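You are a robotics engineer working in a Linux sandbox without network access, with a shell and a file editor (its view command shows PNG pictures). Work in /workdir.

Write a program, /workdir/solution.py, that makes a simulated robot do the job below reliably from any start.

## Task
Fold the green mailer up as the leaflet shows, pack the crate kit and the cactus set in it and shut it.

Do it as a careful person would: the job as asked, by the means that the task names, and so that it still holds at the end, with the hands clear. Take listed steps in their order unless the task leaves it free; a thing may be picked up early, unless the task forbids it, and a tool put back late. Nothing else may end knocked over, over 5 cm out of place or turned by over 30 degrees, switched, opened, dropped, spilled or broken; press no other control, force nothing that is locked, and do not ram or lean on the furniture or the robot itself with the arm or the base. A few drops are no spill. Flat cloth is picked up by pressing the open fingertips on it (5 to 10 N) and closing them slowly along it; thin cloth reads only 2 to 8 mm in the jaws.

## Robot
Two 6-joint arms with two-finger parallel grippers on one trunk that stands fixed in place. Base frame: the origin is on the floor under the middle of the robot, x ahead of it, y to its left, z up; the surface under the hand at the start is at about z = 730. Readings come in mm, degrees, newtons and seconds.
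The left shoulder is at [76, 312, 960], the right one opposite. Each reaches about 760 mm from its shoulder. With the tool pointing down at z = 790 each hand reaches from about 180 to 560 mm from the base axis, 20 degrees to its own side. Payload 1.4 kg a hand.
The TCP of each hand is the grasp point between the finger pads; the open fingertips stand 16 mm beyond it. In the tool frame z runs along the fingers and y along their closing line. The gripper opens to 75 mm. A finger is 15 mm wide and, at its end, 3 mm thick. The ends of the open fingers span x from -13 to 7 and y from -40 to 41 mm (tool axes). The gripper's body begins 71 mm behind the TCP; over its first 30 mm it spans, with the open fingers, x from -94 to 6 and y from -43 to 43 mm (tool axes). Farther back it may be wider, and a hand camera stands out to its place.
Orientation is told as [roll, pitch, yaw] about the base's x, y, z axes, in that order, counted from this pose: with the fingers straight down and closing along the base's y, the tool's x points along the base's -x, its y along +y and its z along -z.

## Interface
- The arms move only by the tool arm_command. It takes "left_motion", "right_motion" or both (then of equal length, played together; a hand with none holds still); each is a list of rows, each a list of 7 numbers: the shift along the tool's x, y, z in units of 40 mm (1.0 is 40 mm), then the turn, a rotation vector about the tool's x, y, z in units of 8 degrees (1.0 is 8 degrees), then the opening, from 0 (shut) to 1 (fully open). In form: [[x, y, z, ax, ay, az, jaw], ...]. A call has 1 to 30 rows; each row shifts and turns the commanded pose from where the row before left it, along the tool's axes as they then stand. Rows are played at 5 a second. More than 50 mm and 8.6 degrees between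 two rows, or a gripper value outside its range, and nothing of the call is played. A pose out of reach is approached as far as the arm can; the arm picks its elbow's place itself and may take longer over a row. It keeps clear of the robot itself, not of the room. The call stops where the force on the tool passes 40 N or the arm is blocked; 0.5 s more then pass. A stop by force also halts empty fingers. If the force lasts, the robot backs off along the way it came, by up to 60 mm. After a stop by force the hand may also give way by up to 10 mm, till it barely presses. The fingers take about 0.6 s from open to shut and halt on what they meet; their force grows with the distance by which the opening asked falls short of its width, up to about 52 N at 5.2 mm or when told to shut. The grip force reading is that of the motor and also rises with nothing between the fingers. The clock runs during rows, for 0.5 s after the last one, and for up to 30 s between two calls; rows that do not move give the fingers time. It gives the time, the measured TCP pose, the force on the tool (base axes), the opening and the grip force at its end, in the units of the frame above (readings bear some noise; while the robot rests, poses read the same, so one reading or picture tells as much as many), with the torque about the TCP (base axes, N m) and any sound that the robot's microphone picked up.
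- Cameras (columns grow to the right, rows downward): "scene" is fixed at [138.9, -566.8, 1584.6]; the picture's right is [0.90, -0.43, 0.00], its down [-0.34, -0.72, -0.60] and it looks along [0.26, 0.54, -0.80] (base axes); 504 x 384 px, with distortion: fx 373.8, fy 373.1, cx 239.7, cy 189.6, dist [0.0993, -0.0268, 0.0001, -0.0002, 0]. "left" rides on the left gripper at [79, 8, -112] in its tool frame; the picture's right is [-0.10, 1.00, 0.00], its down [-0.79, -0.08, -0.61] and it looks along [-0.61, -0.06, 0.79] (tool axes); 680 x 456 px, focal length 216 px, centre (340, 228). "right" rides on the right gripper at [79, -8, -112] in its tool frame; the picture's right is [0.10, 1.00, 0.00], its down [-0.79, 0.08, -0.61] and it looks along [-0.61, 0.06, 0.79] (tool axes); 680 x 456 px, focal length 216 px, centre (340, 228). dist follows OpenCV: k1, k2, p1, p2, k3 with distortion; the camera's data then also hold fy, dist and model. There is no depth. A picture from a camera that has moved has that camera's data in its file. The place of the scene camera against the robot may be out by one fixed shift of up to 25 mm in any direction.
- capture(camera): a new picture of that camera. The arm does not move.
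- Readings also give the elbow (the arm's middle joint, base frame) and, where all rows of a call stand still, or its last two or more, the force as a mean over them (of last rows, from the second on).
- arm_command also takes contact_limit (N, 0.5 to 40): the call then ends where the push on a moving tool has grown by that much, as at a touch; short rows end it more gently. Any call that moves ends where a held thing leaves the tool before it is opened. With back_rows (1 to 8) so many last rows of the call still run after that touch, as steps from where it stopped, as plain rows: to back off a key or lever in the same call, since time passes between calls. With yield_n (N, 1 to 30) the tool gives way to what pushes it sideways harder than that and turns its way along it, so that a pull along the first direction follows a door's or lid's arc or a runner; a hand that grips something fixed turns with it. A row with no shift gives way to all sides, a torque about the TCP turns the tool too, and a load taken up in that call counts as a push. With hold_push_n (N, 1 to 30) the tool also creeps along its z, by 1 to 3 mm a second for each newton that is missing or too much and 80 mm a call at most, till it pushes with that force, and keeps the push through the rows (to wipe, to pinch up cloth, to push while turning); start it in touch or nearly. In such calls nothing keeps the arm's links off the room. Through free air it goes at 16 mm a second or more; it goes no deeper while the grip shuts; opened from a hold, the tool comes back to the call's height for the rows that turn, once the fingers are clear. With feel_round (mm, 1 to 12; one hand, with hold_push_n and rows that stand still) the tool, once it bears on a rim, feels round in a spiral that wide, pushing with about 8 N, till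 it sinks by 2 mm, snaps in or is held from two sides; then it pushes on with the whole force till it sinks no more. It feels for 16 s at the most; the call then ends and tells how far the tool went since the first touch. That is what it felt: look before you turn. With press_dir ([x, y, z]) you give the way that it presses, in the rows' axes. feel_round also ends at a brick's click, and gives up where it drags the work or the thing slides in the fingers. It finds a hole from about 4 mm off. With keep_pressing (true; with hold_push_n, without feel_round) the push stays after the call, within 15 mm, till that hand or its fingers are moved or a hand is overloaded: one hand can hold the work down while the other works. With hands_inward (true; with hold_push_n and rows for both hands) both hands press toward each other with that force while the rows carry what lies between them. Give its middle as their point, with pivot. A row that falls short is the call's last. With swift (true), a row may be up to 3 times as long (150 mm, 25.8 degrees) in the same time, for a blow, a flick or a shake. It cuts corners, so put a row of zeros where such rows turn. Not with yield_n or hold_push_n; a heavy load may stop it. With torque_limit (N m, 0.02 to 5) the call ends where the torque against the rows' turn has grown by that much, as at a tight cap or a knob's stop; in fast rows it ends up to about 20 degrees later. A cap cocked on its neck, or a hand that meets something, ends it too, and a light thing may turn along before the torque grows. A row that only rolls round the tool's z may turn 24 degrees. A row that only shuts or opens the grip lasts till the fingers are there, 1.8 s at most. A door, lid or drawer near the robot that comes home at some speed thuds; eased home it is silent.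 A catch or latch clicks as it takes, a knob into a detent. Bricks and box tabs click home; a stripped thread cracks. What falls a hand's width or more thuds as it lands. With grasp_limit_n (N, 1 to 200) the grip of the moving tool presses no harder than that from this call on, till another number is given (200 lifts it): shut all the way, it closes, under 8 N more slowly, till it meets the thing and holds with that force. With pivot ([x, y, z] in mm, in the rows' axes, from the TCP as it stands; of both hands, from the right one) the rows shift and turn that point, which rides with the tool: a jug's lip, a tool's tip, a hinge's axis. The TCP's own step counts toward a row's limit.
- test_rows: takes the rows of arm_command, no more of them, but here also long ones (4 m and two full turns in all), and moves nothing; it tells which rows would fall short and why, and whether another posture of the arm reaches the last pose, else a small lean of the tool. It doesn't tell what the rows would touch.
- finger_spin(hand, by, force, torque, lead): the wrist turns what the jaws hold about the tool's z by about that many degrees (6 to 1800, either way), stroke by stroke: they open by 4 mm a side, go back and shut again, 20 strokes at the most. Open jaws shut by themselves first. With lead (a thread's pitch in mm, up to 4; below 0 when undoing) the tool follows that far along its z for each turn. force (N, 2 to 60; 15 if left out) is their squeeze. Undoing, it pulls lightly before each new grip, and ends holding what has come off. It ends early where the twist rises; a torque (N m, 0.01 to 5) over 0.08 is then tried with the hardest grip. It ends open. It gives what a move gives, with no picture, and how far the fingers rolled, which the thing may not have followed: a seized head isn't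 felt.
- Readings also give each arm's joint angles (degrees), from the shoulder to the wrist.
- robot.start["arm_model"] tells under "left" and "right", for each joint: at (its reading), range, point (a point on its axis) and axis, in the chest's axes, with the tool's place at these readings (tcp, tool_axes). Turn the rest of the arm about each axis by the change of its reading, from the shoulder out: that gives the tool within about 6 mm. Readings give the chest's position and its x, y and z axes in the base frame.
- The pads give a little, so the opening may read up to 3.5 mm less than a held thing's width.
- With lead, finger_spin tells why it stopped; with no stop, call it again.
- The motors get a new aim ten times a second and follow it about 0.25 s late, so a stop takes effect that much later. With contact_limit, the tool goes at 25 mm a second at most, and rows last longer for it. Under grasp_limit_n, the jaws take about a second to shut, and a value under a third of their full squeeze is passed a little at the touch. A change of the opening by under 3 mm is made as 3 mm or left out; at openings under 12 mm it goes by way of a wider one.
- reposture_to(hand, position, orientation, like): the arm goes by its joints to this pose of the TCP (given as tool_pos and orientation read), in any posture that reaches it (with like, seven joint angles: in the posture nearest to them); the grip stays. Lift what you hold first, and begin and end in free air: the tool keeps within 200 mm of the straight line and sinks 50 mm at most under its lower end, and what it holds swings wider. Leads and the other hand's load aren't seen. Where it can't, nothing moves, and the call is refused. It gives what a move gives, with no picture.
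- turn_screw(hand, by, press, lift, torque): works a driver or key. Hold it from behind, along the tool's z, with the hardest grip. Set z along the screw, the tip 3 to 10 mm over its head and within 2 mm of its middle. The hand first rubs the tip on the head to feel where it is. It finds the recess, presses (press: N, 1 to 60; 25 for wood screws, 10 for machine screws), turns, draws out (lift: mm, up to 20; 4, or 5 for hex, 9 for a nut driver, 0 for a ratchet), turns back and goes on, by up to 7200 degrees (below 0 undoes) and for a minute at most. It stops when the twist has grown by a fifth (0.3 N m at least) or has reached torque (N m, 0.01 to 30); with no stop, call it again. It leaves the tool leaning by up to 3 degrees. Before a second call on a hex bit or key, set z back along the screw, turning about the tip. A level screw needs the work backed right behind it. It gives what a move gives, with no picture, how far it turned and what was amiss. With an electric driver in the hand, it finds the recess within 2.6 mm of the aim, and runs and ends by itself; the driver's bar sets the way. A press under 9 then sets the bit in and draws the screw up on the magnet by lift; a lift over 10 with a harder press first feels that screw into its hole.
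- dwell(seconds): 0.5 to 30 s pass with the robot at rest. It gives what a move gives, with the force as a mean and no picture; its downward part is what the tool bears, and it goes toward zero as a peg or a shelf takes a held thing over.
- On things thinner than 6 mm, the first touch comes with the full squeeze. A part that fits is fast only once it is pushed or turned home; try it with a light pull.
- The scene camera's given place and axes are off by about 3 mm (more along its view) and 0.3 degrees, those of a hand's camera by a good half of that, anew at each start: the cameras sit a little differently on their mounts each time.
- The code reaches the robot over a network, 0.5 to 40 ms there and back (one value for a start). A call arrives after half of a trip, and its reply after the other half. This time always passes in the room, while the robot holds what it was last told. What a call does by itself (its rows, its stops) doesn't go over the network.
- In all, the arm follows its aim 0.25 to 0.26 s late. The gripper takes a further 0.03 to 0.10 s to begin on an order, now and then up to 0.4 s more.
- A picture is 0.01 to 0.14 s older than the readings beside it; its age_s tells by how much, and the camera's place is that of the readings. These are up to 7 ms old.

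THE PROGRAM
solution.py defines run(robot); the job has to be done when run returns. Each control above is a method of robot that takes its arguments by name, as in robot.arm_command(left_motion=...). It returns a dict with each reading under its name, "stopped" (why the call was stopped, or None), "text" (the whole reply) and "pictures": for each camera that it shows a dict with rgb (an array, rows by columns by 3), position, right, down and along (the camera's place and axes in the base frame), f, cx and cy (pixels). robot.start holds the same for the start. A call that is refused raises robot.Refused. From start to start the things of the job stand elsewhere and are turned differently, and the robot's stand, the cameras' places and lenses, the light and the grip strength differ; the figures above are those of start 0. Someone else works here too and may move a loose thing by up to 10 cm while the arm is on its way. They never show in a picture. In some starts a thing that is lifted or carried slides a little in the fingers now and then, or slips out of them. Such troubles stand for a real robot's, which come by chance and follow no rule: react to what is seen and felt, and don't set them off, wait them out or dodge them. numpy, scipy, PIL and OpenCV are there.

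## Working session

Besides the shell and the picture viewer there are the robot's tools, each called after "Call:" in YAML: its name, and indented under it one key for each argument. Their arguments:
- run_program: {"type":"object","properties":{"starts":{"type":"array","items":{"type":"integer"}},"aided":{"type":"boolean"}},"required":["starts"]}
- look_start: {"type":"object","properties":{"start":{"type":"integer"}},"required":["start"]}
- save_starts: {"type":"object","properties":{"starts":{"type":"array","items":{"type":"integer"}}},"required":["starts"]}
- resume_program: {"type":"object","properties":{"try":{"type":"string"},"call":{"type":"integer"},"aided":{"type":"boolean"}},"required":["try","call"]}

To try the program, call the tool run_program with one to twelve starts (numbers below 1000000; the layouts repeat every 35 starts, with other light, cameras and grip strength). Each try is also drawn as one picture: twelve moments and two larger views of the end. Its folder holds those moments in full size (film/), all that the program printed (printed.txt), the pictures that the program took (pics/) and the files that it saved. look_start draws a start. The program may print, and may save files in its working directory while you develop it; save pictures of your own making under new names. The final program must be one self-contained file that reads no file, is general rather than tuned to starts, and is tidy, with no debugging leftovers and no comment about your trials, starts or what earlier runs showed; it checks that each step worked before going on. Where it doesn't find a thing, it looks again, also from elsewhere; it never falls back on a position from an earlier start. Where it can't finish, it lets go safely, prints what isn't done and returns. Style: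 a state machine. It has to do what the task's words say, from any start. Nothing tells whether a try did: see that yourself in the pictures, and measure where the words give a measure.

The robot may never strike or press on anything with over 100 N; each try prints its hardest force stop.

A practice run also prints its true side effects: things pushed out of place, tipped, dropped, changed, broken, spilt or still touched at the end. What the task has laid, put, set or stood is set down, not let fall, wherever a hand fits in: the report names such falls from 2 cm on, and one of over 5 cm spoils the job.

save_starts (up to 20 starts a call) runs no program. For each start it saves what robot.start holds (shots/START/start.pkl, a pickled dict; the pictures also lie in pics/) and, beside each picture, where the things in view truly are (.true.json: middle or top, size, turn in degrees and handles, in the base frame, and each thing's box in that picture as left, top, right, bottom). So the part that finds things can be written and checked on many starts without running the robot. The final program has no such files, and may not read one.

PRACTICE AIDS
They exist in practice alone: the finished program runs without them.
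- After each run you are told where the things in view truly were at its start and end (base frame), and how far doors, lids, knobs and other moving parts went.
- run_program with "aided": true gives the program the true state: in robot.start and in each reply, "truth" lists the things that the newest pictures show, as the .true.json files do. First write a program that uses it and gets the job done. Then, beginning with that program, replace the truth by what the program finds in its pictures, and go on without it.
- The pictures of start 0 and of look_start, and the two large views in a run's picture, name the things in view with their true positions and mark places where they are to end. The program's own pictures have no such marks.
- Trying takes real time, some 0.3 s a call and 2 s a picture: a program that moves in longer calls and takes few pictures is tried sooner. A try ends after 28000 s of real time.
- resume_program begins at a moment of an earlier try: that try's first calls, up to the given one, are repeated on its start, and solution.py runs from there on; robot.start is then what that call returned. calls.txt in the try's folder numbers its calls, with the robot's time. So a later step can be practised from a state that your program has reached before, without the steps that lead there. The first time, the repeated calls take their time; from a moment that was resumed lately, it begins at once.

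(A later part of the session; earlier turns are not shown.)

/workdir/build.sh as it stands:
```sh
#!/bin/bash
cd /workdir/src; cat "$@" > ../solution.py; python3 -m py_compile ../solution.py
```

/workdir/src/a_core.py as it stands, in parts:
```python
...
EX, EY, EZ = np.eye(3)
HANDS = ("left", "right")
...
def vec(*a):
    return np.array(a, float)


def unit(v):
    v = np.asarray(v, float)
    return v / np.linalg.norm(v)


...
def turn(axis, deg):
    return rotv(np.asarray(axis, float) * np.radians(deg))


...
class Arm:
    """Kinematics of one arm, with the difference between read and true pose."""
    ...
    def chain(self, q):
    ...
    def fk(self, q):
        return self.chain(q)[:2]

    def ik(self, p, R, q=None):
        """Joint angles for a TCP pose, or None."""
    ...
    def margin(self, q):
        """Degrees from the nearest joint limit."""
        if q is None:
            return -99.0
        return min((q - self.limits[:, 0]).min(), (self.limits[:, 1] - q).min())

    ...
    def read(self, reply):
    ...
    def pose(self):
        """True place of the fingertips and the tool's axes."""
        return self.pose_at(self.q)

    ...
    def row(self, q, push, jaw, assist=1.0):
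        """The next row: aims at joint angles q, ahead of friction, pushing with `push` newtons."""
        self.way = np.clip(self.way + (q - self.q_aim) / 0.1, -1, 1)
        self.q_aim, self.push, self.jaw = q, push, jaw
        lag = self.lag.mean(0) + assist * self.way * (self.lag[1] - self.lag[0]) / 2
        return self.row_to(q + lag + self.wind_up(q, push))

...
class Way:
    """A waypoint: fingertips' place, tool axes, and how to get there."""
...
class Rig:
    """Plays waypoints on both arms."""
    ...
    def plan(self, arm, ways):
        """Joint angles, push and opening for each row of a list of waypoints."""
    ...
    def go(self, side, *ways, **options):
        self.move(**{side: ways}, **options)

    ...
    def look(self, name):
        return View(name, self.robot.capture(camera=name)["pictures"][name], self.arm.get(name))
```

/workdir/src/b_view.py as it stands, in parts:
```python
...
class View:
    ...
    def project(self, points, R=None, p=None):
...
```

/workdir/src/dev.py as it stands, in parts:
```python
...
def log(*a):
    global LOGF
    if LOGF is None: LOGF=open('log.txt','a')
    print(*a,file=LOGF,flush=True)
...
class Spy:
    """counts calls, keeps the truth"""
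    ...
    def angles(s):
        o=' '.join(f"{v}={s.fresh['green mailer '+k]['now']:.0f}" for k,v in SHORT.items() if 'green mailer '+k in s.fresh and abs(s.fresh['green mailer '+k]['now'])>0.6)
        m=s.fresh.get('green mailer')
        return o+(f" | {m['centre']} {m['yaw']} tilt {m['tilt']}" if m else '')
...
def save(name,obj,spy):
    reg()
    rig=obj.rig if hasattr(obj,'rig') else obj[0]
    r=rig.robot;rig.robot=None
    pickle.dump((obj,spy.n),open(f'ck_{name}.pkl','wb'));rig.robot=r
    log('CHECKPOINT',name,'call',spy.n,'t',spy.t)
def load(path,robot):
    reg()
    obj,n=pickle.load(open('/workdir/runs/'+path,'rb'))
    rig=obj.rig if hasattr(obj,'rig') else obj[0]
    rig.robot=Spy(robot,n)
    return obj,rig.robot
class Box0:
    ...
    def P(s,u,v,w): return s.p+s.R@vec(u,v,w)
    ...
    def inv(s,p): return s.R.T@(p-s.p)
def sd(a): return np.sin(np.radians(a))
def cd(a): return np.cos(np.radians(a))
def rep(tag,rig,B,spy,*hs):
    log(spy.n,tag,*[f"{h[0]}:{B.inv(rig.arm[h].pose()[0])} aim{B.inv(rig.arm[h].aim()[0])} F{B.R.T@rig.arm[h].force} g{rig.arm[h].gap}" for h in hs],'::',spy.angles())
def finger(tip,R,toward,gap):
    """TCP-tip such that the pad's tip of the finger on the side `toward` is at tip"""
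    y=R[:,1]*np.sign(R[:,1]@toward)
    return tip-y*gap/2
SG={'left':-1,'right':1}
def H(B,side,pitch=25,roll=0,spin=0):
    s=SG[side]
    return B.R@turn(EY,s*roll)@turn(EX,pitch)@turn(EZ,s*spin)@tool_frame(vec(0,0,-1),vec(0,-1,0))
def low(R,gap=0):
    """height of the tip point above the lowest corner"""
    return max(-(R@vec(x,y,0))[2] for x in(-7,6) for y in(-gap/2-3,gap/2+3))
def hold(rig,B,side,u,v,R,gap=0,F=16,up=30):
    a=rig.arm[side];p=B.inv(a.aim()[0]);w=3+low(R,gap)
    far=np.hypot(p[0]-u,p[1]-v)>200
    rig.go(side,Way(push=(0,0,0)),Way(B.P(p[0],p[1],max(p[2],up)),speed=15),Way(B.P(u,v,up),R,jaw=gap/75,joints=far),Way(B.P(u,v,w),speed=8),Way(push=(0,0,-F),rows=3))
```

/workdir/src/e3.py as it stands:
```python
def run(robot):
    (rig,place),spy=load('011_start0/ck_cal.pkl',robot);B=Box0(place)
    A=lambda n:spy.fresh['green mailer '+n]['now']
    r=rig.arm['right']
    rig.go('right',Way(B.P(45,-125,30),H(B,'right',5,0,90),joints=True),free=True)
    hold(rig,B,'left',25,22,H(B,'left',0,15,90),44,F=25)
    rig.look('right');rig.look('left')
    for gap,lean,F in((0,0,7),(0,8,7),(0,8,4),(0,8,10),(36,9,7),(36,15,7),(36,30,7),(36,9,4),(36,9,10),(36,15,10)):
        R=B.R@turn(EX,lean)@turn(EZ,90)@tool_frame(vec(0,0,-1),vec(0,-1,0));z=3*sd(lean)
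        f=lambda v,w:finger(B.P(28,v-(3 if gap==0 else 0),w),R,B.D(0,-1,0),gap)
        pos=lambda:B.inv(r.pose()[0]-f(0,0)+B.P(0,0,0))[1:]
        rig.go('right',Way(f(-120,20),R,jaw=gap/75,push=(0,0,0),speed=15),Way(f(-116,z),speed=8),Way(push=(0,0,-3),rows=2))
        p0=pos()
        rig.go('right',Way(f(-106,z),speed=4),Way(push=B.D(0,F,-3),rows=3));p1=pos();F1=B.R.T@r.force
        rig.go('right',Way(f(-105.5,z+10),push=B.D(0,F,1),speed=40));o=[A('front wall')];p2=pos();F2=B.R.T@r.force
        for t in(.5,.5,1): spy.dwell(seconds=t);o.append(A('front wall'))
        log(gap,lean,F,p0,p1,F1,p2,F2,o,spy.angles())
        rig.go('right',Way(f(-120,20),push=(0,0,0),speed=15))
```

```bash
cd /workdir
cat >> src/dev.py <<'EOF'
DRY=False
def hand_spheres(gap,sg):
    o=[]
    for t in np.linspace(0,1,6):
        for s in(-1,1):
            for k in(0,.5,1): o.append([-55*t*k,s*(gap/2*(1-t)+(10+gap*.25)*t),12-78*t,5+6*t])
    for a in np.linspace(-79,-9,4):
        for b in np.linspace(-28,28,4): o.append([a,b,-86,16])
    for z in np.linspace(-110,-150,3): o.append([-44,0,z,33])
    for t in np.linspace(0,1,8): o.append([82*t-44*(1-t),8*sg*t,-116*t-125*(1-t),8 if t<1 else 16])
    return np.array(o)
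def clear(rig,ql,qr,jl,jr):
    t=np.linspace(0,1,9)[:,None];P=[];S=[]
    for a,q,j in((rig.arm['left'],ql,jl),(rig.arm['right'],qr,jr)):
        p,R,pt,_=a.chain(q+a.cal[:6]);P.append(np.vstack([pt[k]+(pt[k+1]-pt[k])*t for k in(2,3,4)]))
        h=hand_spheres(j*75,a.sign);S.append(np.vstack([np.c_[h[:,:3]@R.T+p,h[:,3]],np.c_[P[-1],np.full(27,35)]]))
    return np.linalg.norm(P[0][:,None]-P[1][None],axis=2).min()-110,(np.linalg.norm(S[0][:,None,:3]-S[1][None,:,:3],axis=2)-S[0][:,3:]-S[1][:,3]).min(),min((s[36:,2]-s[36:,3]).min() for s in S)-730
def dry_move(self,left=(),right=(),free=False,**o):
    import traceback
    plans={s:self.plan(self.arm[s],w) for s,w in zip(HANDS,(left,right)) if w};m=[]
    for k in range(max(len(p) for p in plans.values())):
        for s,p in plans.items():
            if k<len(p): a=self.arm[s];a.row(*p[k]);a.q=a.q_aim;a.gap=a.jaw*75
        a,b=self.arm['left'],self.arm['right'];m.append([*clear(self,a.q,b.q,a.jaw,b.jaw),min(a.margin(a.q),b.margin(b.q))])
    m=np.min(m,0)
    if m[0]<8 or m[1]<10 or m[2]<5 or m[3]<4: print('  tight arms/hands/table/joint',m,[f'{f.name}:{f.lineno}' for f in traceback.extract_stack()[3:-1] if f.name not in('go','move')])
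EOF
cat > dry.py <<'EOF'
import sys,types,collections
m=types.ModuleType('x');sys.modules['x']=m
exec(compile(open('/workdir/solution.py').read(),'solution.py','exec'),m.__dict__)
m.DRY=True;m.Rig.move=m.dry_move;m.Rig.look=lambda s,n:None;m.Rig.settle=lambda s,*a,**k:None;m.log=lambda *a:None;m.save=lambda *a:None
class Fake:
    start={};Refused=Exception
    def dwell(s,**k): return {}
m.Spy.angles=lambda s:''
ini=m.Spy.__init__
def init(s,*a):
    ini(s,*a);s.fresh=collections.defaultdict(lambda:{'now':20})
m.Spy.__init__=init
m.run(Fake());print('dry ok')
EOF
./build.sh a_core.py b_view.py dev.py e3.py; python3 dry.py 2>&1 | tail
```

```text
  tight arms/hands/table/joint [-35.4   4.6  93.2  43.5] []
  tight arms/hands/table/joint [-33.1   6.9  86.   43.5] []
  tight arms/hands/table/joint [-27.7  12.3  86.2  46. ] []
  tight arms/hands/table/joint [-35.9   4.1  93.2  44.3] []
  tight arms/hands/table/joint [-35.6   4.4  93.2  43.5] []
  tight arms/hands/table/joint [-17.4  22.6  83.1  46.7] []
  tight arms/hands/table/joint [-14.9  25.1  83.2  49.5] []
  tight arms/hands/table/joint [-22.7  17.3  93.2  47.9] []
  tight arms/hands/table/joint [-21.   19.   93.2  46.7] []
dry ok
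```

```bash
cd /workdir && sed -i 's/extract_stack()\[3:-1\]/extract_stack()[1:-1]/' src/dev.py && python3 - <<'EOF'
s=open('/workdir/src/e3.py').read()
s=s.replace("hold(rig,B,'left',25,22,H(B,'left',0,15,90),44,F=25)","hold(rig,B,'left',-35,10,H(B,'left',10),75,F=30)").replace("B.P(28,v-","B.P(62,v-")
s=s.replace("turn(EX,lean)@turn(EZ,90)","turn(EX,lean)@turn(EY,12)@turn(EZ,90)").replace("z=3*sd(lean)","z=3*sd(lean)+1.2").replace("B.P(45,-125,30),H(B,'right',5,0,90)","B.P(62,-125,30),H(B,'right',5,12,90)")
open('/workdir/src/e3.py','w').write(s)
EOF
./build.sh a_core.py b_view.py dev.py e3.py; python3 dry.py 2>&1 | tail
```

```text
dry ok
```

```bash
cd /workdir && sed -i 's/turn(EY,12)@//; s/+1.2//; s/H(B,.right.,5,12,90)/H(B,"right",5,0,90)/; s/B.P(62,/B.P(70,/g; s/-35,10,H/-38,20,H/' src/e3.py && ./build.sh a_core.py b_view.py dev.py e3.py; python3 dry.py 2>&1 | tail
```

```text
  tight arms/hands/table/joint [19.7  2.5 93.6 50.1] ['run:578']
  tight arms/hands/table/joint [22.1  3.3 85.6 50.1] ['run:572']
  tight arms/hands/table/joint [22.7  4.  85.7 52.9] ['run:574']
  tight arms/hands/table/joint [17.   2.7 93.6 51.1] ['run:575']
  tight arms/hands/table/joint [19.6  2.5 93.6 50.1] ['run:578']
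  tight arms/hands/table/joint [35.9  7.2 82.6 53.4] ['run:572']
  tight arms/hands/table/joint [36.4  3.9 82.7 56.5] ['run:574']
  tight arms/hands/table/joint [30.5  2.6 93.3 54.8] ['run:575']
  tight arms/hands/table/joint [32.5  5.2 93.6 53.4] ['run:578']
dry ok
```

```bash
cd /workdir && sed -i "s/-38,20,H(B,'left',10)/-38,20,H(B,'left',0,0,20)/" src/e3.py && ./build.sh a_core.py b_view.py dev.py e3.py; python3 dry.py 2>&1 | tail
```

```text
dry ok
```

Call:
resume_program:
  try: "011_start0"
  call: 39
  aided: true

```text
start 0: the program crashed; ended at 68 s after 2 calls; force stops 0; side effects: mailer is still touched; picture: runs/017_start0/film.png
truly, at the start (base frame, mm): green mailer middle [398.0, 28.0, 731.0], turned -102.0 degrees; crate kit middle [585.0, 206.0, 738.0], turned -118.0 degrees; green mailer inside top [402.0, 27.0, 733.0], turned -102.0 degrees; cactus set middle [526.0, -179.0, 738.0], turned -158.0 degrees; stair tread middle [271.0, -570.0, 772.0], turned -180.0 degrees; stair tread middle [368.0, -570.0, 772.0], turned -180.0 degrees; newel post middle [470.0, -542.0, 769.0], turned 180.0 degrees; glazed roof panel middle [118.0, -560.0, 738.0], turned 180.0 degrees; stair tread middle [271.0, -662.0, 772.0], turned -180.0 degrees; stair tread middle [368.0, -662.0, 772.0], turned -180.0 degrees; pole sleeve middle [520.0, -542.0, 763.0], turned 180.0 degrees; green mailer left inner wall middle [434.0, 200.0, 731.0], turned to -0.0 degrees (shut 90.0, open 0.0); tiled stair base middle [520.0, -675.0, 839.0], turned 180.0 degrees; green mailer right inner wall middle [363.0, -145.0, 731.0], turned to -0.0 degrees (shut 90.0, open 0.0); green mailer left wall top middle [428.0, 169.0, 731.0], turned to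 -0.0 degrees (shut 90.0, open 0.0); green mailer right wall top middle [369.0, -114.0, 731.0], turned to -0.0 degrees (shut 90.0, open 0.0)
truly, at the end (base frame, mm): green mailer middle [398.0, 28.0, 731.0], turned -102.0 degrees; crate kit middle [585.0, 206.0, 738.0], turned -118.0 degrees; green mailer inside top [402.0, 27.0, 733.0], turned -102.0 degrees; cactus set middle [526.0, -179.0, 738.0], turned -158.0 degrees; green mailer back wall middle [474.0, 12.0, 731.0], turned to 0.0 degrees (shut 90.0, open 0.0); green mailer right front ear middle [303.0, -56.0, 732.0], turned to 0.0 degrees (shut 90.0, open 0.0); green mailer left outer wall middle [421.0, 138.0, 732.0], turned to 0.1 degrees (shut 90.0, open 0.0); green mailer left back ear middle [493.0, 111.0, 731.0], turned to 0.0 degrees (shut 90.0, open 0.0); green mailer front wall middle [323.0, 43.0, 731.0], turned to 0.0 degrees (shut 90.0, open 0.0); green mailer left wall top middle [428.0, 169.0, 732.0], turned to 0.2 degrees (shut 90.0, open 0.0); green mailer left front ear middle [345.0, 142.0, 731.0], turned to 0.0 degrees (shut 90.0, open 0.0); green mailer right outer wall middle [376.0, -83.0, 731.0], turned to 0.0 degrees (shut 90.0, open 0.0); green mailer lid middle [549.0, -4.0, 732.0], turned to -0.0 degrees (shut 90.0, open 0.0); green mailer left inner wall middle [434.0, 200.0, 732.0], turned to -0.0 degrees (shut 90.0, open 0.0); green mailer left lid wing middle [567.0, 87.0, 732.0], turned to 0.0 degrees (shut 90.0, open 0.0); green mailer right wall top middle [369.0, -114.0, 732.0], turned to 0.1 degrees (shut 90.0, open 0.0)
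truly, parts that move: green mailer left inner wall turns from 90 (shut) to 0 (open) degrees: -0 at the start, -0 to -0 on the way, -0 at the end; green mailer right inner wall turns from 90 (shut) to 0 (open) degrees: -0 at the start, -0 to -0 on the way, -0 at the end; green mailer left wall top turns from 90 (shut) to 0 (open) degrees: -0 at the start, -0 to 0.2 on the way, 0.2 at the end; green mailer right wall top turns from 90 (shut) to 0 (open) degrees: -0 at the start, -0 to 0.1 on the way, 0.1 at the end; green mailer left front ear turns from 90 (shut) to 0 (open) degrees: 0 at the start, 0 to 0 on the way, 0 at the end; green mailer left outer wall turns from 90 (shut) to 0 (open) degrees: 0.1 at the start, 0.1 to 0.1 on the way, 0.1 at the end; green mailer right outer wall turns from 90 (shut) to 0 (open) degrees: -0 at the start, -0 to -0 on the way, 0 at the end; green mailer right front ear turns from 90 (shut) to 0 (open) degrees: 0 at the start, 0 to 0 on the way, 0 at the end
Traceback (most recent call last):
  File "solution.py", line 566, in run
    hold(rig,B,'left',-38,20,H(B,'left',0,0,20),75,F=30)
    ~~~~^^^^^^^^^^^^^^^^^^^^^^^^^^^^^^^^^^^^^^^^^^^^^^^^
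  File "solution.py", line 534, in hold
    rig.go(side,Way(push=(0,0,0)),Way(B.P(p[0],p[1],max(p[2],up)),speed=15),Way(B.P(u,v,up),R,jaw=gap/75,joints=far),Way(B.P(u,v,w),speed=8),Way(push=(0,0,-F),rows=3))
    ~~~~~~^^^^^^^^^^^^^^^^^^^^^^^^^^^^^^^^^^^^^^^^^^^^^^^^^^^^^^^^^^^^^^^^^^^^^^^^^^^^^^^^^^^^^^^^^^^^^^^^^^^^^^^^^^^^^^^^^^^^^^^^^^^^^^^^^^^^^^^^^^^^^^^^^^^^^^^^^^^^^
  File "solution.py", line 305, in go
    self.move(**{side: ways}, **options)
    ~~~~~~~~~^^^^^^^^^^^^^^^^^^^^^^^^^^^
  File "solution.py", line 299, in move
    self.send(rows, **options)
    ~~~~~~~~~^^^^^^^^^^^^^^^^^
  File "solution.py", line 285, in send
    raise Trouble("a move was cut short: %s" % (reply["stopped"] or short[0]))
sol.Trouble: a move was cut short: left hand out of reach, approached as far as the arm can: row 26 (row 26: the arm would meet the other arm; short by 14.0 mm and 1.0 degrees)
```

```bash
cd /workdir && cat $(ls -d runs/* | tail -1)/log.txt
```

```text
   # 41 ['left hand out of reach, approached as far as the arm can: row 26 (row 26: the arm would meet the other arm; short by 14.0 mm and 1.0 degrees)']
```

```bash
cd /workdir && python3 -c "
import cv2
im=cv2.imread('runs/017_start0/film.png');cv2.imwrite('tmp/a.png',im[600:])"
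```

```text
(no output)
```

View /workdir/tmp/a.png

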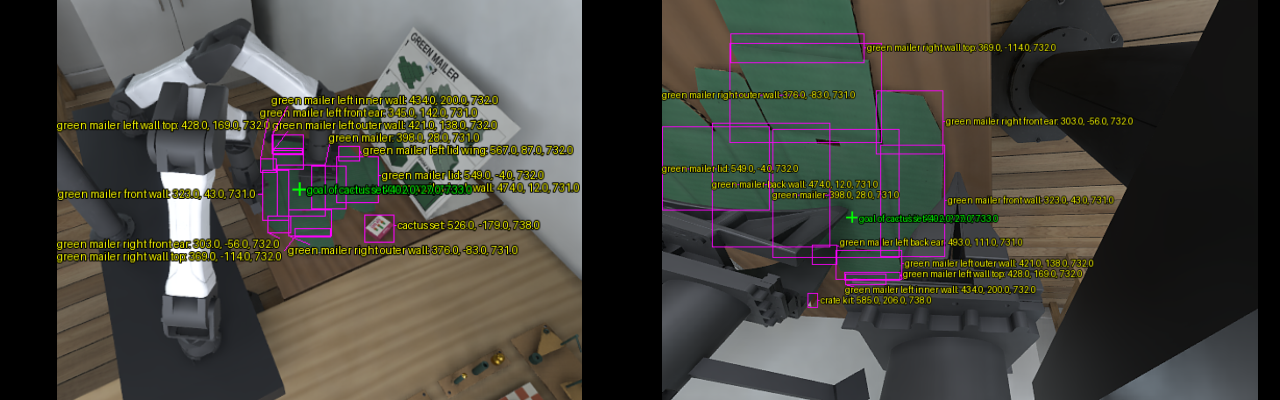

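```bash
cd /workdir && cat > src/e4.py <<'EOF'
def run(robot):
    (rig,place),spy=load('011_start0/ck_cal.pkl',robot)
    B=Box0(vec(400,0,-90));L=rig.arm['left'];out=[]
    rig.go('right',Way(vec(400,-200,860),H(B,'right',0,50,90),joints=True))
    for spin,jaw in((0,0),(90,1)):
        rig.go('left',Way(vec(370 if spin==0 else 400,60 if spin==0 else 120,800),H(B,'left',0,0,spin),jaw=jaw,joints=True))
        if DRY: continue
        v=rig.look('right');p,R=L.pose();p=p-16*R[:,2]
        im=cv2.resize(v.rgb[...,::-1],None,fx=2,fy=2);im=(255*(im/255.)**.6).astype(np.uint8)
        for a in range(-120,121,20):
            for z in range(-260,21,20):
                q=v.project(p+R@(vec(a,0,z) if spin==0 else vec(-44,a,z)))*2+.5
                cv2.circle(im,tuple(int(x) for x in q),3 if a==0 or z%100==0 else 1,(0,255,255) if a==0 or z%100==0 else (0,0,255),-1)
        out.append(im[::-1,::-1][:,380:1000])
    if not DRY: cv2.imwrite('/workdir/tmp/a.png',np.hstack(out))
EOF
./build.sh a_core.py b_view.py dev.py e4.py; python3 dry.py
```

```text
dry ok
```

Call:
resume_program:
  try: "011_start0"
  call: 39

```text
start 0: the program ran to its end; ended at 68 s after 5 calls; force stops 0; side effects: none; picture: runs/018_start0/film.png
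truly, at the start (base frame, mm): green mailer middle [398.0, 28.0, 731.0], turned -102.0 degrees; crate kit middle [585.0, 206.0, 738.0], turned -118.0 degrees; green mailer inside top [402.0, 27.0, 733.0], turned -102.0 degrees; cactus set middle [526.0, -179.0, 738.0], turned -158.0 degrees; stair tread middle [271.0, -570.0, 772.0], turned -180.0 degrees; stair tread middle [368.0, -570.0, 772.0], turned -180.0 degrees; newel post middle [470.0, -542.0, 769.0], turned 180.0 degrees; glazed roof panel middle [118.0, -560.0, 738.0], turned 180.0 degrees; stair tread middle [271.0, -662.0, 772.0], turned -180.0 degrees; stair tread middle [368.0, -662.0, 772.0], turned -180.0 degrees; pole sleeve middle [520.0, -542.0, 763.0], turned 180.0 degrees; green mailer left inner wall middle [434.0, 200.0, 731.0], turned to -0.0 degrees (shut 90.0, open 0.0); tiled stair base middle [520.0, -675.0, 839.0], turned 180.0 degrees; green mailer right inner wall middle [363.0, -145.0, 731.0], turned to -0.0 degrees (shut 90.0, open 0.0); green mailer left wall top middle [428.0, 169.0, 731.0], turned to -0.0 degrees (shut 90.0, open 0.0); green mailer right wall top middle [369.0, -114.0, 731.0], turned to -0.0 degrees (shut 90.0, open 0.0)
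truly, at the end (base frame, mm): green mailer middle [398.0, 28.0, 732.0], turned -102.0 degrees; crate kit middle [585.0, 206.0, 738.0], turned -118.0 degrees; green mailer inside top [402.0, 27.0, 733.0], turned -102.0 degrees; cactus set middle [526.0, -179.0, 738.0], turned -158.0 degrees; green mailer left outer wall middle [421.0, 138.0, 732.0], turned to 0.1 degrees (shut 90.0, open 0.0); green mailer left front ear middle [345.0, 142.0, 732.0], turned to 0.0 degrees (shut 90.0, open 0.0); green mailer left wall top middle [428.0, 169.0, 732.0], turned to 0.2 degrees (shut 90.0, open 0.0); green mailer left back ear middle [493.0, 111.0, 732.0], turned to 0.0 degrees (shut 90.0, open 0.0); green mailer left inner wall middle [434.0, 200.0, 732.0], turned to -0.0 degrees (shut 90.0, open 0.0); green mailer front wall middle [323.0, 43.0, 732.0], turned to 0.0 degrees (shut 90.0, open 0.0); green mailer back wall middle [474.0, 12.0, 732.0], turned to 0.0 degrees (shut 90.0, open 0.0); green mailer right inner wall middle [363.0, -145.0, 732.0], turned to -0.0 degrees (shut 90.0, open 0.0); green mailer right wall top middle [369.0, -114.0, 732.0], turned to 0.1 degrees (shut 90.0, open 0.0); green mailer left lid wing middle [567.0, 87.0, 732.0], turned to 0.0 degrees (shut 90.0, open 0.0); green mailer right outer wall middle [376.0, -83.0, 731.0], turned to -0.0 degrees (shut 90.0, open 0.0); green mailer lid middle [549.0, -4.0, 732.0], turned to -0.0 degrees (shut 90.0, open 0.0)
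truly, parts that move: green mailer left inner wall turns from 90 (shut) to 0 (open) degrees: -0 at the start, -0 to -0 on the way, -0 at the end; green mailer right inner wall turns from 90 (shut) to 0 (open) degrees: -0 at the start, -0 to -0 on the way, -0 at the end; green mailer left wall top turns from 90 (shut) to 0 (open) degrees: -0 at the start, -0 to 0.2 on the way, 0.2 at the end; green mailer right wall top turns from 90 (shut) to 0 (open) degrees: -0 at the start, -0 to 0.1 on the way, 0.1 at the end; green mailer left front ear turns from 90 (shut) to 0 (open) degrees: 0 at the start, 0 to 0 on the way, 0 at the end; green mailer left outer wall turns from 90 (shut) to 0 (open) degrees: 0.1 at the start, 0.1 to 0.1 on the way, 0.1 at the end; green mailer right outer wall turns from 90 (shut) to 0 (open) degrees: -0 at the start, -0 to -0 on the way, -0 at the end; green mailer right front ear turns from 90 (shut) to 0 (open) degrees: 0 at the start, 0 to 0 on the way, 0 at the end
```

View /workdir/tmp/a.png

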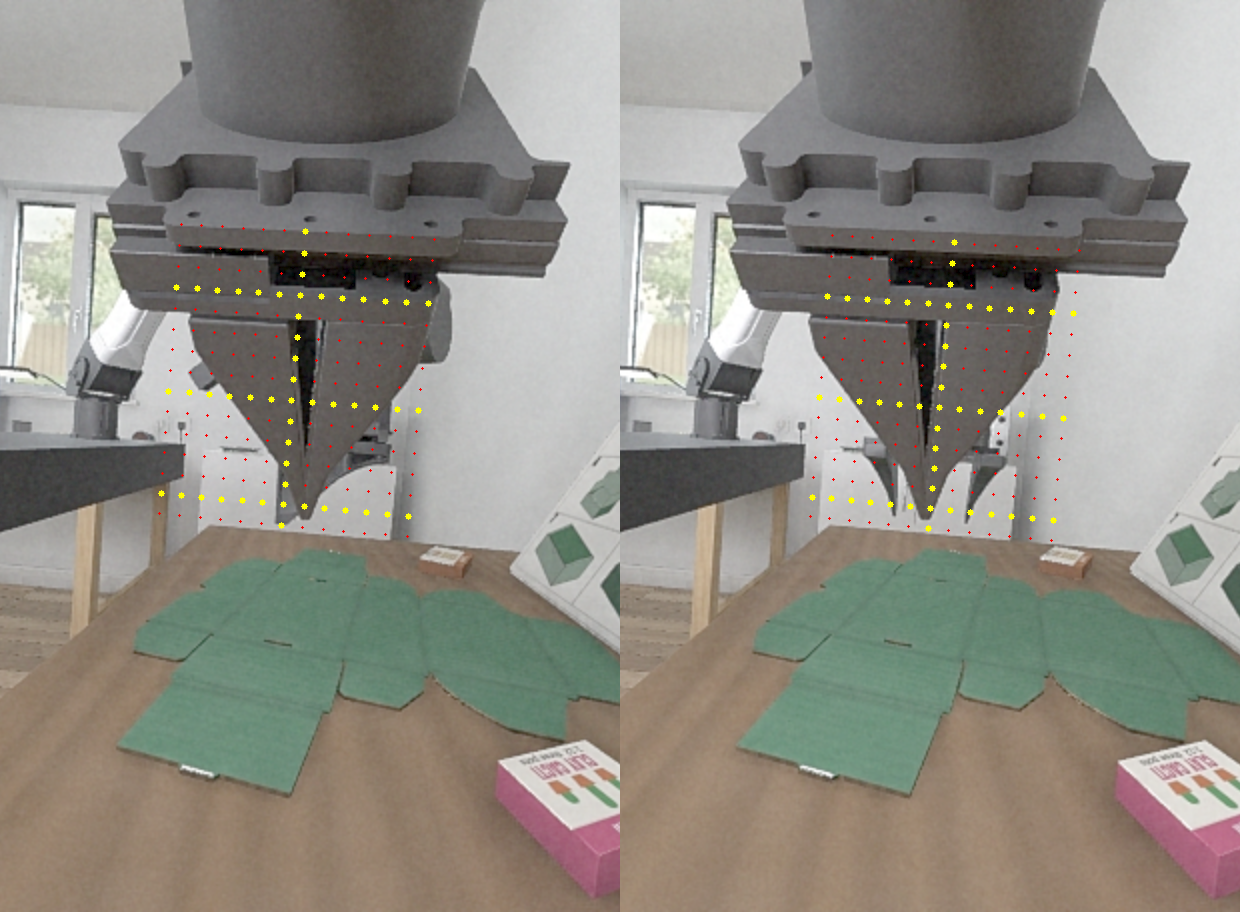

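```bash
cd /workdir && cat > tmp/hh2.py <<'EOF'
exec(open('src/a_core.py').read())
exec(open('tmp/hh.py').read().split('def spheres')[0])
st=pickle.load(open('shots/0/start.pkl','rb'));aL,aR=Arm(st,'left'),Arm(st,'right')
C=lambda X:[(aL.chain(aL.ik(p,R)),aR.chain(aR.ik(q,Q))) for (p,R),g,(q,Q) in X]
CS,CN=C(S),C(N)
t=np.linspace(0,1,7)[:,None]
def cap(a,b,r): return np.c_[a+(b-a)*t,np.full(7,r)]
def sp(x,c,sg):
    p,R,P,A=c;rad=unit(P[4]-P[5]-A[5]*((P[4]-P[5])@A[5]));ax=A[4]*np.sign(A[4]@rad)
    T=lambda *v:p+R@vec(*v)
    return np.vstack([cap(P[2],P[3],x[0]),cap(P[3]-A[3]*x[1],P[3]+A[3]*x[1],x[2]),cap(P[4]+ax*x[3],P[4]+ax*x[4],x[5]),cap(P[3],P[4],x[6]),cap(P[5]-R[:,2]*x[7],P[5]-R[:,2]*x[8],x[9]),
      cap(T(-44,0,x[10]),T(-44,0,-130),x[11]),cap(T(x[12],0,x[14]),T(x[13],0,x[14]),x[15]),cap(T(-44,0,x[16]),T(x[17],8*sg,x[18]),x[19])])
nm=['fore','j4','j5','l4','l5','motor','plate','cam']
def dist(x,c,mask):
    a=sp(x,c[0],1);b=sp(x,c[1],-1)
    d=np.linalg.norm(a[:,None,:3]-b[None,:,:3],axis=2)-a[:,3:]-b[:,3]+mask
    return d.min(),tuple(sorted(nm[i//7] for i in np.unravel_index(d.argmin(),d.shape)))
import collections
for ex in(1,0):
    mask=np.zeros((56,56));mask[35:,35:]=500*ex
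    x0=vec(35,20,35,-20,30,35,25,0,40,35,-100,35,-70,-20,-85,30,-140,85,-120,15)
    f=lambda x:np.r_[[dist(x,c,mask)[0] for c in CS],[min(0,dist(x,c,mask)[0]) for c in CN],(x-x0)*.08]
    r=least_squares(f,x0,loss='soft_l1',f_scale=2,max_nfev=25);e=r.fun[:len(S)]
    print(r.x,np.percentile(e,[0,5,25,50,75,95,100]),r.fun[len(S):-len(x0)].min(),collections.Counter(dist(r.x,c,mask)[1] for c in CS))
EOF
python3 tmp/hh2.py
```

```text
125 65
[  35.     2.    54.6  -23.6   20.6   38.1   25.     6.    39.9   35.2 -100.    35.   -57.1  -20.   -86.2   41.1 -138.4   85.  -118.4    7.3] [-7.7 -5.7 -1.9 -0.   2.8  9.1 17.6] -9.273119695765686 Counter({('j5', 'j5'): 67, ('j4', 'j5'): 36, ('l5', 'plate'): 9, ('j5', 'plate'): 7, ('j5', 'l5'): 5, ('cam', 'j5'): 1})
[  35.     5.3   53.6  -41.7   15.6   40.3   25.   -24.9   42.6   38.3  -96.4   33.7  -63.8  -16.9  -40.6    3.2 -139.2  234.3 -184.3  -98.2] [-7.1 -5.5 -2.   0.1  3.  12.3 29.3] -12.489650960850486 Counter({('j5', 'j5'): 72, ('j4', 'j5'): 36, ('j5', 'l5'): 7, ('l5', 'motor'): 3, ('l5', 'l5'): 2, ('l5', 'plate'): 2, ('motor', 'plate'): 2, ('plate', 'plate'): 1})
```

```bash
cd /workdir && python3 - <<'EOF'
s=open('src/dev.py').read()
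a=s.index('def clear(');b=s.index('def dry_move')
s=s[:a]+'''def clear(rig,ql,qr,jl,jr):
    t=np.linspace(0,1,7)[:,None];P=[];S=[]
    cap=lambda a,b,r:np.c_[a+(b-a)*t,np.full(7,r)]
    for a,q,j in((rig.arm['left'],ql,jl),(rig.arm['right'],qr,jr)):
        p,R,Q,A=a.chain(q);rad=unit(Q[4]-Q[5]-A[5]*((Q[4]-Q[5])@A[5]));ax=A[4]*np.sign(A[4]@rad);T=lambda *v:p+R@vec(*v)
        P.append(np.vstack([cap(Q[2],Q[3],38),cap(Q[3],Q[3],55),cap(Q[4]-ax*24,Q[4]+ax*21,38),cap(Q[5]-R[:,2]*6,Q[5]-R[:,2]*40,35),cap(T(-44,0,-100),T(-44,0,-130),35),cap(T(-57,0,-86),T(-20,0,-86),41),cap(T(-44,0,-140),T(85,8*a.sign,-125),20)]))
        p,R=a.fk(q+a.cal[:6]);h=hand_spheres(j*75,a.sign);S.append(np.c_[h[:,:3]@R.T+p,h[:,3]])
    D=lambda X:np.linalg.norm(X[0][:,None,:3]-X[1][None,:,:3],axis=2)-X[0][:,3:]-X[1][:,3]
    d=D(P);d[28:,28:]=99
    return d.min(),D(S).min(),min((s[36:,2]-s[36:,3]).min() for s in S)-730
'''+s[b:]
s=s.replace("if m[0]<8 or","if m[0]<LIM or").replace("DRY=False","DRY=False;LIM=12")
open('src/dev.py','w').write(s)
EOF
./build.sh a_core.py b_view.py dev.py e3.py; sed 's/LIM=12/LIM=99/' -i solution.py;python3 dry.py 2>&1 | head -3; grep -n "orientation\|tool_pos" runs/017_start0/printed.txt | head
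```

```text
  tight arms/hands/table/joint [15.4 50.  92.8 27.4] ['run:570', 'hold:534']
  tight arms/hands/table/joint [ 1.1 44.  88.6 38.8] ['run:576']
  tight arms/hands/table/joint [-2.  43.5 88.4 38.8] ['run:578']
```

```bash
cd /workdir && sed -i 's/LIM=12/LIM=25/' src/dev.py && cat > src/e3.py <<'EOF'
def run(robot):
    (rig,place),spy=load('011_start0/ck_cal.pkl',robot);B=Box0(place)
    A=lambda n:spy.fresh['green mailer '+n]['now']
    r=rig.arm['right'];N='right front ear'
    rig.go('right',Way(B.P(140,-72,30),H(B,'right',0,5),joints=True),free=True)
    hold(rig,B,'left',-45,-76,H(B,'left',0),50,F=28)
    rig.look('right')
    for gap,lean,pitch,F in((0,0,0,7),(0,8,0,7),(0,8,0,4),(0,8,0,10),(0,5,15,7),(50,7,0,7),(50,15,0,7),(50,30,0,7),(50,7,0,4),(50,7,0,10),(50,15,0,10),(50,7,15,7),(50,7,25,7)):
        R=H(B,'right',pitch,lean);z=3*sd(lean)+6*sd(pitch)
        f=lambda u,w:finger(B.P(u+(3 if gap==0 else 0),-72,w),R,B.D(1,0,0),gap)
        pos=lambda:B.inv(r.pose()[0]-f(0,0)+B.P(0,0,0))[::2]
        rig.go('right',Way(f(138,20),R,jaw=gap/75,push=(0,0,0),speed=15),Way(f(135,z),speed=8),Way(push=(0,0,-3),rows=2))
        p0=pos()
        rig.go('right',Way(f(124.8,z),speed=4),Way(push=B.D(-F,0,-3),rows=3));p1=pos();F1=B.R.T@r.force
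        rig.go('right',Way(f(124.3,z+7),push=B.D(-F,0,.5),speed=40));o=[A(N)];p2=pos();F2=B.R.T@r.force
        for t in(.5,.5,1): spy.dwell(seconds=t);o.append(A(N))
        log(gap,lean,pitch,F,p0,p1,F1,p2,F2,o,spy.angles())
        rig.go('right',Way(f(138,20),push=(0,0,0),speed=15))
EOF
./build.sh a_core.py b_view.py dev.py e3.py; python3 dry.py | tail -3
```

```text
  tight arms/hands/table/joint [17.  66.6 91.4 55.9] ['run:579']
  tight arms/hands/table/joint [24.9 74.3 91.4 55.9] ['run:582']
dry ok
```

```bash
cd /workdir && sed -i "s/-45,-76,H(B,'left',0),50/-52,-76,H(B,'left',0),50/; s/(50,/(40,/g; s/(40,7,/(40,8,/g" src/e3.py && ./build.sh a_core.py b_view.py dev.py e3.py; python3 dry.py | tail -3
```

```text
dry ok
```

Call:
resume_program:
  try: "011_start0"
  call: 39
  aided: true

```text
start 0: the program crashed; ended at 173 s after 88 calls; force stops 0; side effects: mailer front is still touched; picture: runs/019_start0/film.png
truly, at the start (base frame, mm): green mailer middle [398.0, 28.0, 731.0], turned -102.0 degrees; crate kit middle [585.0, 206.0, 738.0], turned -118.0 degrees; green mailer inside top [402.0, 27.0, 733.0], turned -102.0 degrees; cactus set middle [526.0, -179.0, 738.0], turned -158.0 degrees; stair tread middle [271.0, -570.0, 772.0], turned -180.0 degrees; stair tread middle [368.0, -570.0, 772.0], turned -180.0 degrees; newel post middle [470.0, -542.0, 769.0], turned 180.0 degrees; glazed roof panel middle [118.0, -560.0, 738.0], turned 180.0 degrees; stair tread middle [271.0, -662.0, 772.0], turned -180.0 degrees; stair tread middle [368.0, -662.0, 772.0], turned -180.0 degrees; pole sleeve middle [520.0, -542.0, 763.0], turned 180.0 degrees; green mailer left inner wall middle [434.0, 200.0, 731.0], turned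 to -0.0 degrees (shut 90.0, open 0.0); tiled stair base middle [520.0, -675.0, 839.0], turned 180.0 degrees; green mailer right inner wall middle [363.0, -145.0, 731.0], turned to -0.0 degrees (shut 90.0, open 0.0); green mailer left wall top middle [428.0, 169.0, 731.0], turned to -0.0 degrees (shut 90.0, open 0.0); green mailer right wall top middle [369.0, -114.0, 731.0], turned to -0.0 degrees (shut 90.0, open 0.0)
truly, at the end (base frame, mm): green mailer middle [399.0, 29.0, 732.0], turned -101.0 degrees; crate kit middle [585.0, 206.0, 738.0], turned -118.0 degrees; green mailer inside top [403.0, 28.0, 733.0], turned -101.0 degrees; cactus set middle [526.0, -179.0, 738.0], turned -158.0 degrees; green mailer right front ear middle [304.0, -55.0, 731.0], turned to -0.0 degrees (shut 90.0, open 0.0); green mailer front wall middle [323.0, 44.0, 731.0], turned to 0.0 degrees (shut 90.0, open 0.0); green mailer left front ear middle [344.0, 143.0, 732.0], turned to 0.1 degrees (shut 90.0, open 0.0); green mailer right outer wall middle [376.0, -81.0, 732.0], turned to -0.0 degrees (shut 90.0, open 0.0); green mailer right wall top middle [370.0, -113.0, 732.0], turned to 0.1 degrees (shut 90.0, open 0.0); green mailer right inner wall middle [364.0, -144.0, 732.0], turned to -0.0 degrees (shut 90.0, open 0.0); green mailer left outer wall middle [421.0, 139.0, 732.0], turned to 0.2 degrees (shut 90.0, open 0.0); green mailer left wall top middle [428.0, 171.0, 732.0], turned to 0.1 degrees (shut 90.0, open 0.0); green mailer left inner wall middle [434.0, 202.0, 732.0], turned to -0.0 degrees (shut 90.0, open 0.0); green mailer right back ear middle [453.0, -85.0, 732.0], turned to 0.0 degrees (shut 90.0, open 0.0); green mailer left back ear middle [493.0,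 113.0, 732.0], turned to 0.0 degrees (shut 90.0, open 0.0); green mailer back wall middle [475.0, 13.0, 732.0], turned to -0.0 degrees (shut 90.0, open 0.0)
truly, parts that move: green mailer left inner wall turns from 90 (shut) to 0 (open) degrees: -0 at the start, -0 to -0 on the way, -0 at the end; green mailer right inner wall turns from 90 (shut) to 0 (open) degrees: -0 at the start, -0 to -0 on the way, -0 at the end; green mailer left wall top turns from 90 (shut) to 0 (open) degrees: -0 at the start, -0 to 0.2 on the way, 0.1 at the end; green mailer right wall top turns from 90 (shut) to 0 (open) degrees: -0 at the start, -0 to 0.1 on the way, 0.1 at the end; green mailer left front ear turns from 90 (shut) to 0 (open) degrees: 0 at the start, 0 to 0.1 on the way, 0.1 at the end; green mailer left outer wall turns from 90 (shut) to 0 (open) degrees: 0.1 at the start, 0.1 to 0.2 on the way, 0.2 at the end; green mailer right outer wall turns from 90 (shut) to 0 (open) degrees: -0 at the start, -0 to 0.1 on the way, -0 at the end; green mailer right front ear turns from 90 (shut) to 0 (open) degrees: 0 at the start, 0 to 15 on the way, -0 at the end
Traceback (most recent call last):
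  File "solution.py", line 576, in run
    rig.go('right',Way(f(138,20),R,jaw=gap/75,push=(0,0,0),speed=15),Way(f(135,z),speed=8),Way(push=(0,0,-3),rows=2))
    ~~~~~~^^^^^^^^^^^^^^^^^^^^^^^^^^^^^^^^^^^^^^^^^^^^^^^^^^^^^^^^^^^^^^^^^^^^^^^^^^^^^^^^^^^^^^^^^^^^^^^^^^^^^^^^^^^
  File "solution.py", line 305, in go
    self.move(**{side: ways}, **options)
    ~~~~~~~~~^^^^^^^^^^^^^^^^^^^^^^^^^^^
  File "solution.py", line 299, in move
    self.send(rows, **options)
    ~~~~~~~~~^^^^^^^^^^^^^^^^^
  File "solution.py", line 285, in send
    raise Trouble("a move was cut short: %s" % (reply["stopped"] or short[0]))
sol.Trouble: a move was cut short: right hand out of reach, approached as far as the arm can: row 2 (row 2: the arm would meet the robot's body; short by 1.0 mm and 3.0 degrees)
```

```bash
cd /workdir && cat $(ls -d runs/* | tail -1)/log.txt
```

```text
0 0 0 7 [135.5  -1.8] [119.7  -1. ] [ 7.7 -1.7  2.4] [117.9   9.3] [ 6.2 -0.2 -1.4] [12.5, 12.6, 12.7, 12.9] Rfe=13 | [398.0, 28.0, 732.0] -102.0 tilt 0
0 8 0 7 [135.6  -1.2] [119.5  -0.2] [ 6.1 -0.3  1.3] [117.8  11.5] [ 4.   0.9 -1.1] [14.8, 14.8, 14.9, 15.0] Rfe=15 | [398.0, 28.0, 732.0] -102.0 tilt 0
0 8 0 4 [136.9  -1.3] [120.5  -0.8] [ 6.  -0.7  4.6] [119.4   7.7] [ 3.5 -0.3 -2.1] [9.7, 9.8, 9.9, 10.0] Rfe=10 | [398.0, 28.0, 732.0] -102.0 tilt 0
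0 8 0 10 [137.9  -1.5] [118.7  -0.5] [10.  -2.9  4. ] [117.   9.] [ 9.  -0.4 -1.1] [11.1, 11.2, 11.2, 11.4] Rfe=11 | [398.0, 28.0, 732.0] -102.0 tilt 0
0 5 15 7 [135.7   0.4] [119.3   1.3] [ 7.1 -1.4  2.6] [117.7   9.8] [ 6.8 -0.6 -1.2] [9.6, 9.7, 9.8, 10.0] Rfe=10 | [398.0, 28.0, 732.0] -102.0 tilt 0
40 8 0 7 [133.9  -1.4] [119.7  -0.3] [ 7.7 -0.8  4.2] [118.9   7.5] [ 5.1  1.4 -1.7] [8.5, 8.6, 8.7, 8.8] Rfe=9 | [399.0, 28.0, 732.0] -102.0 tilt 0
40 15 0 7 [139.3  -1.3] [120.4   0.4] [ 6.4 -1.9  3.2] [118.5  10.5] [ 5.6  2.  -1.7] [11.7, 11.8, 11.8, 11.9] Rfe=12 | [399.0, 28.0, 732.0] -102.0 tilt 0
40 30 0 7 [136.9  -0.5] [101.7  13.1] [ 1.  -0.7  1.4] [93.8 30.4] [ 1.2 -0.5 -0.7] [-0.0, -0.0, -0.0, -0.0]  | [399.0, 28.0, 732.0] -102.0 tilt 0
40 8 0 4 [137.   -1.5] [121.3  -0.7] [ 4.5 -2.   4.2] [120.3   6.8] [ 3.1 -0.4 -1.8] [8.1, 8.2, 8.3, 8.4] Rfe=8 | [399.0, 28.0, 732.0] -102.0 tilt 0
40 8 0 10 [139.3  -1.3] [118.5   0.2] [8.3 0.  2.7] [116.9  10.1] [ 7.9  0.3 -0.4] [11.0, 11.1, 11.2, 11.4] Rfe=11 | [399.0, 28.0, 732.0] -102.0 tilt 0
40 15 0 10 [135.2  -0.8] [118.4   1. ] [10.  -1.6  2.2] [117.5   7.1] [ 8.7 -0.4 -2.2] [6.3, 6.4, 6.5, 6.7] Rfe=7 | [399.0, 29.0, 732.0] -101.0 tilt 0
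40 8 15 7 [136.4   0.6] [119.2   2.6] [ 5.7 -0.3  2.4] [118.3   9.4] [ 5.1 -0.5 -2.2] [7.6, 7.7, 7.8, 7.9] Rfe=8 | [399.0, 29.0, 732.0] -101.0 tilt 0
   # 127 ["right hand out of reach, approached as far as the arm can: row 2 (row 2: the arm would meet the robot's body; short by 1.0 mm and 3.0 degrees)"]
```

```bash
cd /workdir
cat >> src/dev.py <<'EOF'
def edge_lift(rig,B,spy,side,hinge,r,v,top,pitch=0,F=9,step=None):
    s=SG[side];R=H(B,side,pitch,4);z=low(R);P=lambda u,w:B.P(s*u,v,w);e=hinge+3
    rig.go(side,Way(P(e+r+10,20),R,jaw=0,push=(0,0,0),speed=15),Way(P(e+r+10,z),speed=8),Way(push=(0,0,-3),rows=2),Way(P(e+r,z),speed=4),Way(push=B.D(-s*F,0,-3),rows=3))
    ways=[Way(P(e+r*cd(t),z+r*sd(t)),push=B.D(-s*F*cd(t),0,-F*sd(t))) for t in np.linspace(0,top,8)[1:]]
    if step:
        for w in ways: rig.go(side,w);rep('  step',rig,B,spy,side)
    else: rig.go(side,*ways);rep('lift',rig,B,spy,side)
    rig.go(side,Way(push=(0,0,0)),Way(P(e+r+15,z+r*sd(top)),speed=15))
EOF
cat > src/e3.py <<'EOF'
def run(robot):
    (rig,place),spy=load('011_start0/ck_cal.pkl',robot);B=Box0(place)
    A=lambda n:spy.fresh['green mailer '+n]['now']
    def see(tag,*hs):
        rig.look('left');rig.look('right');rig.look('scene');rep(tag,rig,B,spy,*hs)
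    rig.go('right',Way(B.P(140,72,30),H(B,'right',8,5),joints=True),free=True)
    hold(rig,B,'left',-50,76,H(B,'left',10),50,F=28)
    rig.look('right')
    edge_lift(rig,B,spy,'right',80,44.8,74,56,pitch=8,step=True);see('rel')
    if A('right back ear')<8: return
    hold(rig,B,'left',-35,10,H(B,'left',20),70,F=22)
    RR=H(B,'right',5,55);z=low(RR)
    rig.go('right',Way(B.P(140,88,20),RR),Way(B.P(135,88,z),speed=8),Way(B.P(88,90,z),speed=6));rep('under',rig,B,spy,'right')
    arc=lambda t,u,r=44:B.P(u,48.6+r*cd(t)+7*sd(t),1.5+r*sd(t)-4*cd(t))
    rig.go('right',Way(B.P(86,91,z+12),speed=5));rep('up',rig,B,spy,'right')
    rig.go('right',Way(arc(25,70),speed=8),*[Way(arc(t,55),speed=10) for t in(35,45,55,65,75)]);see('75','right')
    hold(rig,B,'left',-178,0,H(B,'left',20),45,up=40,F=20)
    save('b75',(rig,place),spy)
    rig.go('right',*[Way(arc(t,45),H(B,'right',0,55),speed=10) for t in range(85,166,10)]);see('165','right')
    rig.go('right',Way(arc(175,45),speed=8),Way(push=(0,0,-4),rows=2));see('175','right')
    rig.go('right',Way(push=(0,0,0)),*[Way(arc(t,50),speed=15) for t in range(160,59,-20)]);see('rel')
    save('back',(rig,place),spy)
EOF
./build.sh a_core.py b_view.py dev.py e3.py; python3 dry.py | tail -3
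```

```text
dry ok
```

Call:
resume_program:
  try: "011_start0"
  call: 39
  aided: true

```text
start 0: the program ran to its end; ended at 77 s after 15 calls; force stops 0; side effects: mailer back is still touched; picture: runs/020_start0/film.png
truly, at the start (base frame, mm): green mailer middle [398.0, 28.0, 731.0], turned -102.0 degrees; crate kit middle [585.0, 206.0, 738.0], turned -118.0 degrees; green mailer inside top [402.0, 27.0, 733.0], turned -102.0 degrees; cactus set middle [526.0, -179.0, 738.0], turned -158.0 degrees; stair tread middle [271.0, -570.0, 772.0], turned -180.0 degrees; stair tread middle [368.0, -570.0, 772.0], turned -180.0 degrees; newel post middle [470.0, -542.0, 769.0], turned 180.0 degrees; glazed roof panel middle [118.0, -560.0, 738.0], turned 180.0 degrees; stair tread middle [271.0, -662.0, 772.0], turned -180.0 degrees; stair tread middle [368.0, -662.0, 772.0], turned -180.0 degrees; pole sleeve middle [520.0, -542.0, 763.0], turned 180.0 degrees; green mailer left inner wall middle [434.0, 200.0, 731.0], turned to -0.0 degrees (shut 90.0, open 0.0); tiled stair base middle [520.0, -675.0, 839.0], turned 180.0 degrees; green mailer right inner wall middle [363.0, -145.0, 731.0], turned to -0.0 degrees (shut 90.0, open 0.0); green mailer left wall top middle [428.0, 169.0, 731.0], turned to -0.0 degrees (shut 90.0, open 0.0); green mailer right wall top middle [369.0, -114.0, 731.0], turned to -0.0 degrees (shut 90.0, open 0.0)
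truly, at the end (base frame, mm): green mailer middle [398.0, 28.0, 732.0], turned -102.0 degrees; crate kit middle [585.0, 206.0, 738.0], turned -118.0 degrees; green mailer inside top [402.0, 27.0, 733.0], turned -102.0 degrees; cactus set middle [526.0, -179.0, 738.0], turned -158.0 degrees; green mailer left back ear middle [493.0, 111.0, 732.0], turned to 0.2 degrees (shut 90.0, open 0.0); green mailer back wall middle [474.0, 12.0, 731.0], turned to 0.0 degrees (shut 90.0, open 0.0); green mailer right back ear middle [452.0, -87.0, 732.0], turned to 0.1 degrees (shut 90.0, open 0.0); green mailer right wall top middle [369.0, -114.0, 732.0], turned to 0.1 degrees (shut 90.0, open 0.0); green mailer left lid wing middle [567.0, 87.0, 732.0], turned to 0.1 degrees (shut 90.0, open 0.0); green mailer right outer wall middle [375.0, -83.0, 732.0], turned to 0.1 degrees (shut 90.0, open 0.0); green mailer right inner wall middle [363.0, -145.0, 732.0], turned to -0.0 degrees (shut 90.0, open 0.0); green mailer left outer wall middle [421.0, 138.0, 732.0], turned to 0.1 degrees (shut 90.0, open 0.0); green mailer lid middle [549.0, -4.0, 732.0], turned to 0.7 degrees (shut 90.0, open 0.0); green mailer right lid wing middle [530.0, -95.0, 732.0], turned to 0.0 degrees (shut 90.0, open 0.0); green mailer left wall top middle [428.0, 169.0, 732.0], turned to 0.2 degrees (shut 90.0, open 0.0); green mailer left inner wall middle [434.0, 200.0, 732.0], turned to -0.0 degrees (shut 90.0, open 0.0)
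truly, parts that move: green mailer left inner wall turns from 90 (shut) to 0 (open) degrees: -0 at the start, -0 to -0 on the way, -0 at the end; green mailer right inner wall turns from 90 (shut) to 0 (open) degrees: -0 at the start, -0 to -0 on the way, -0 at the end; green mailer left wall top turns from 90 (shut) to 0 (open) degrees: -0 at the start, -0 to 0.2 on the way, 0.2 at the end; green mailer right wall top turns from 90 (shut) to 0 (open) degrees: -0 at the start, -0 to 0.1 on the way, 0.1 at the end; green mailer left front ear turns from 90 (shut) to 0 (open) degrees: 0 at the start, 0 to 0 on the way, 0 at the end; green mailer left outer wall turns from 90 (shut) to 0 (open) degrees: 0.1 at the start, 0.1 to 0.1 on the way, 0.1 at the end; green mailer right outer wall turns from 90 (shut) to 0 (open) degrees: -0 at the start, -0 to 0.1 on the way, 0.1 at the end; green mailer right front ear turns from 90 (shut) to 0 (open) degrees: 0 at the start, 0 to 0 on the way, 0 at the end
```

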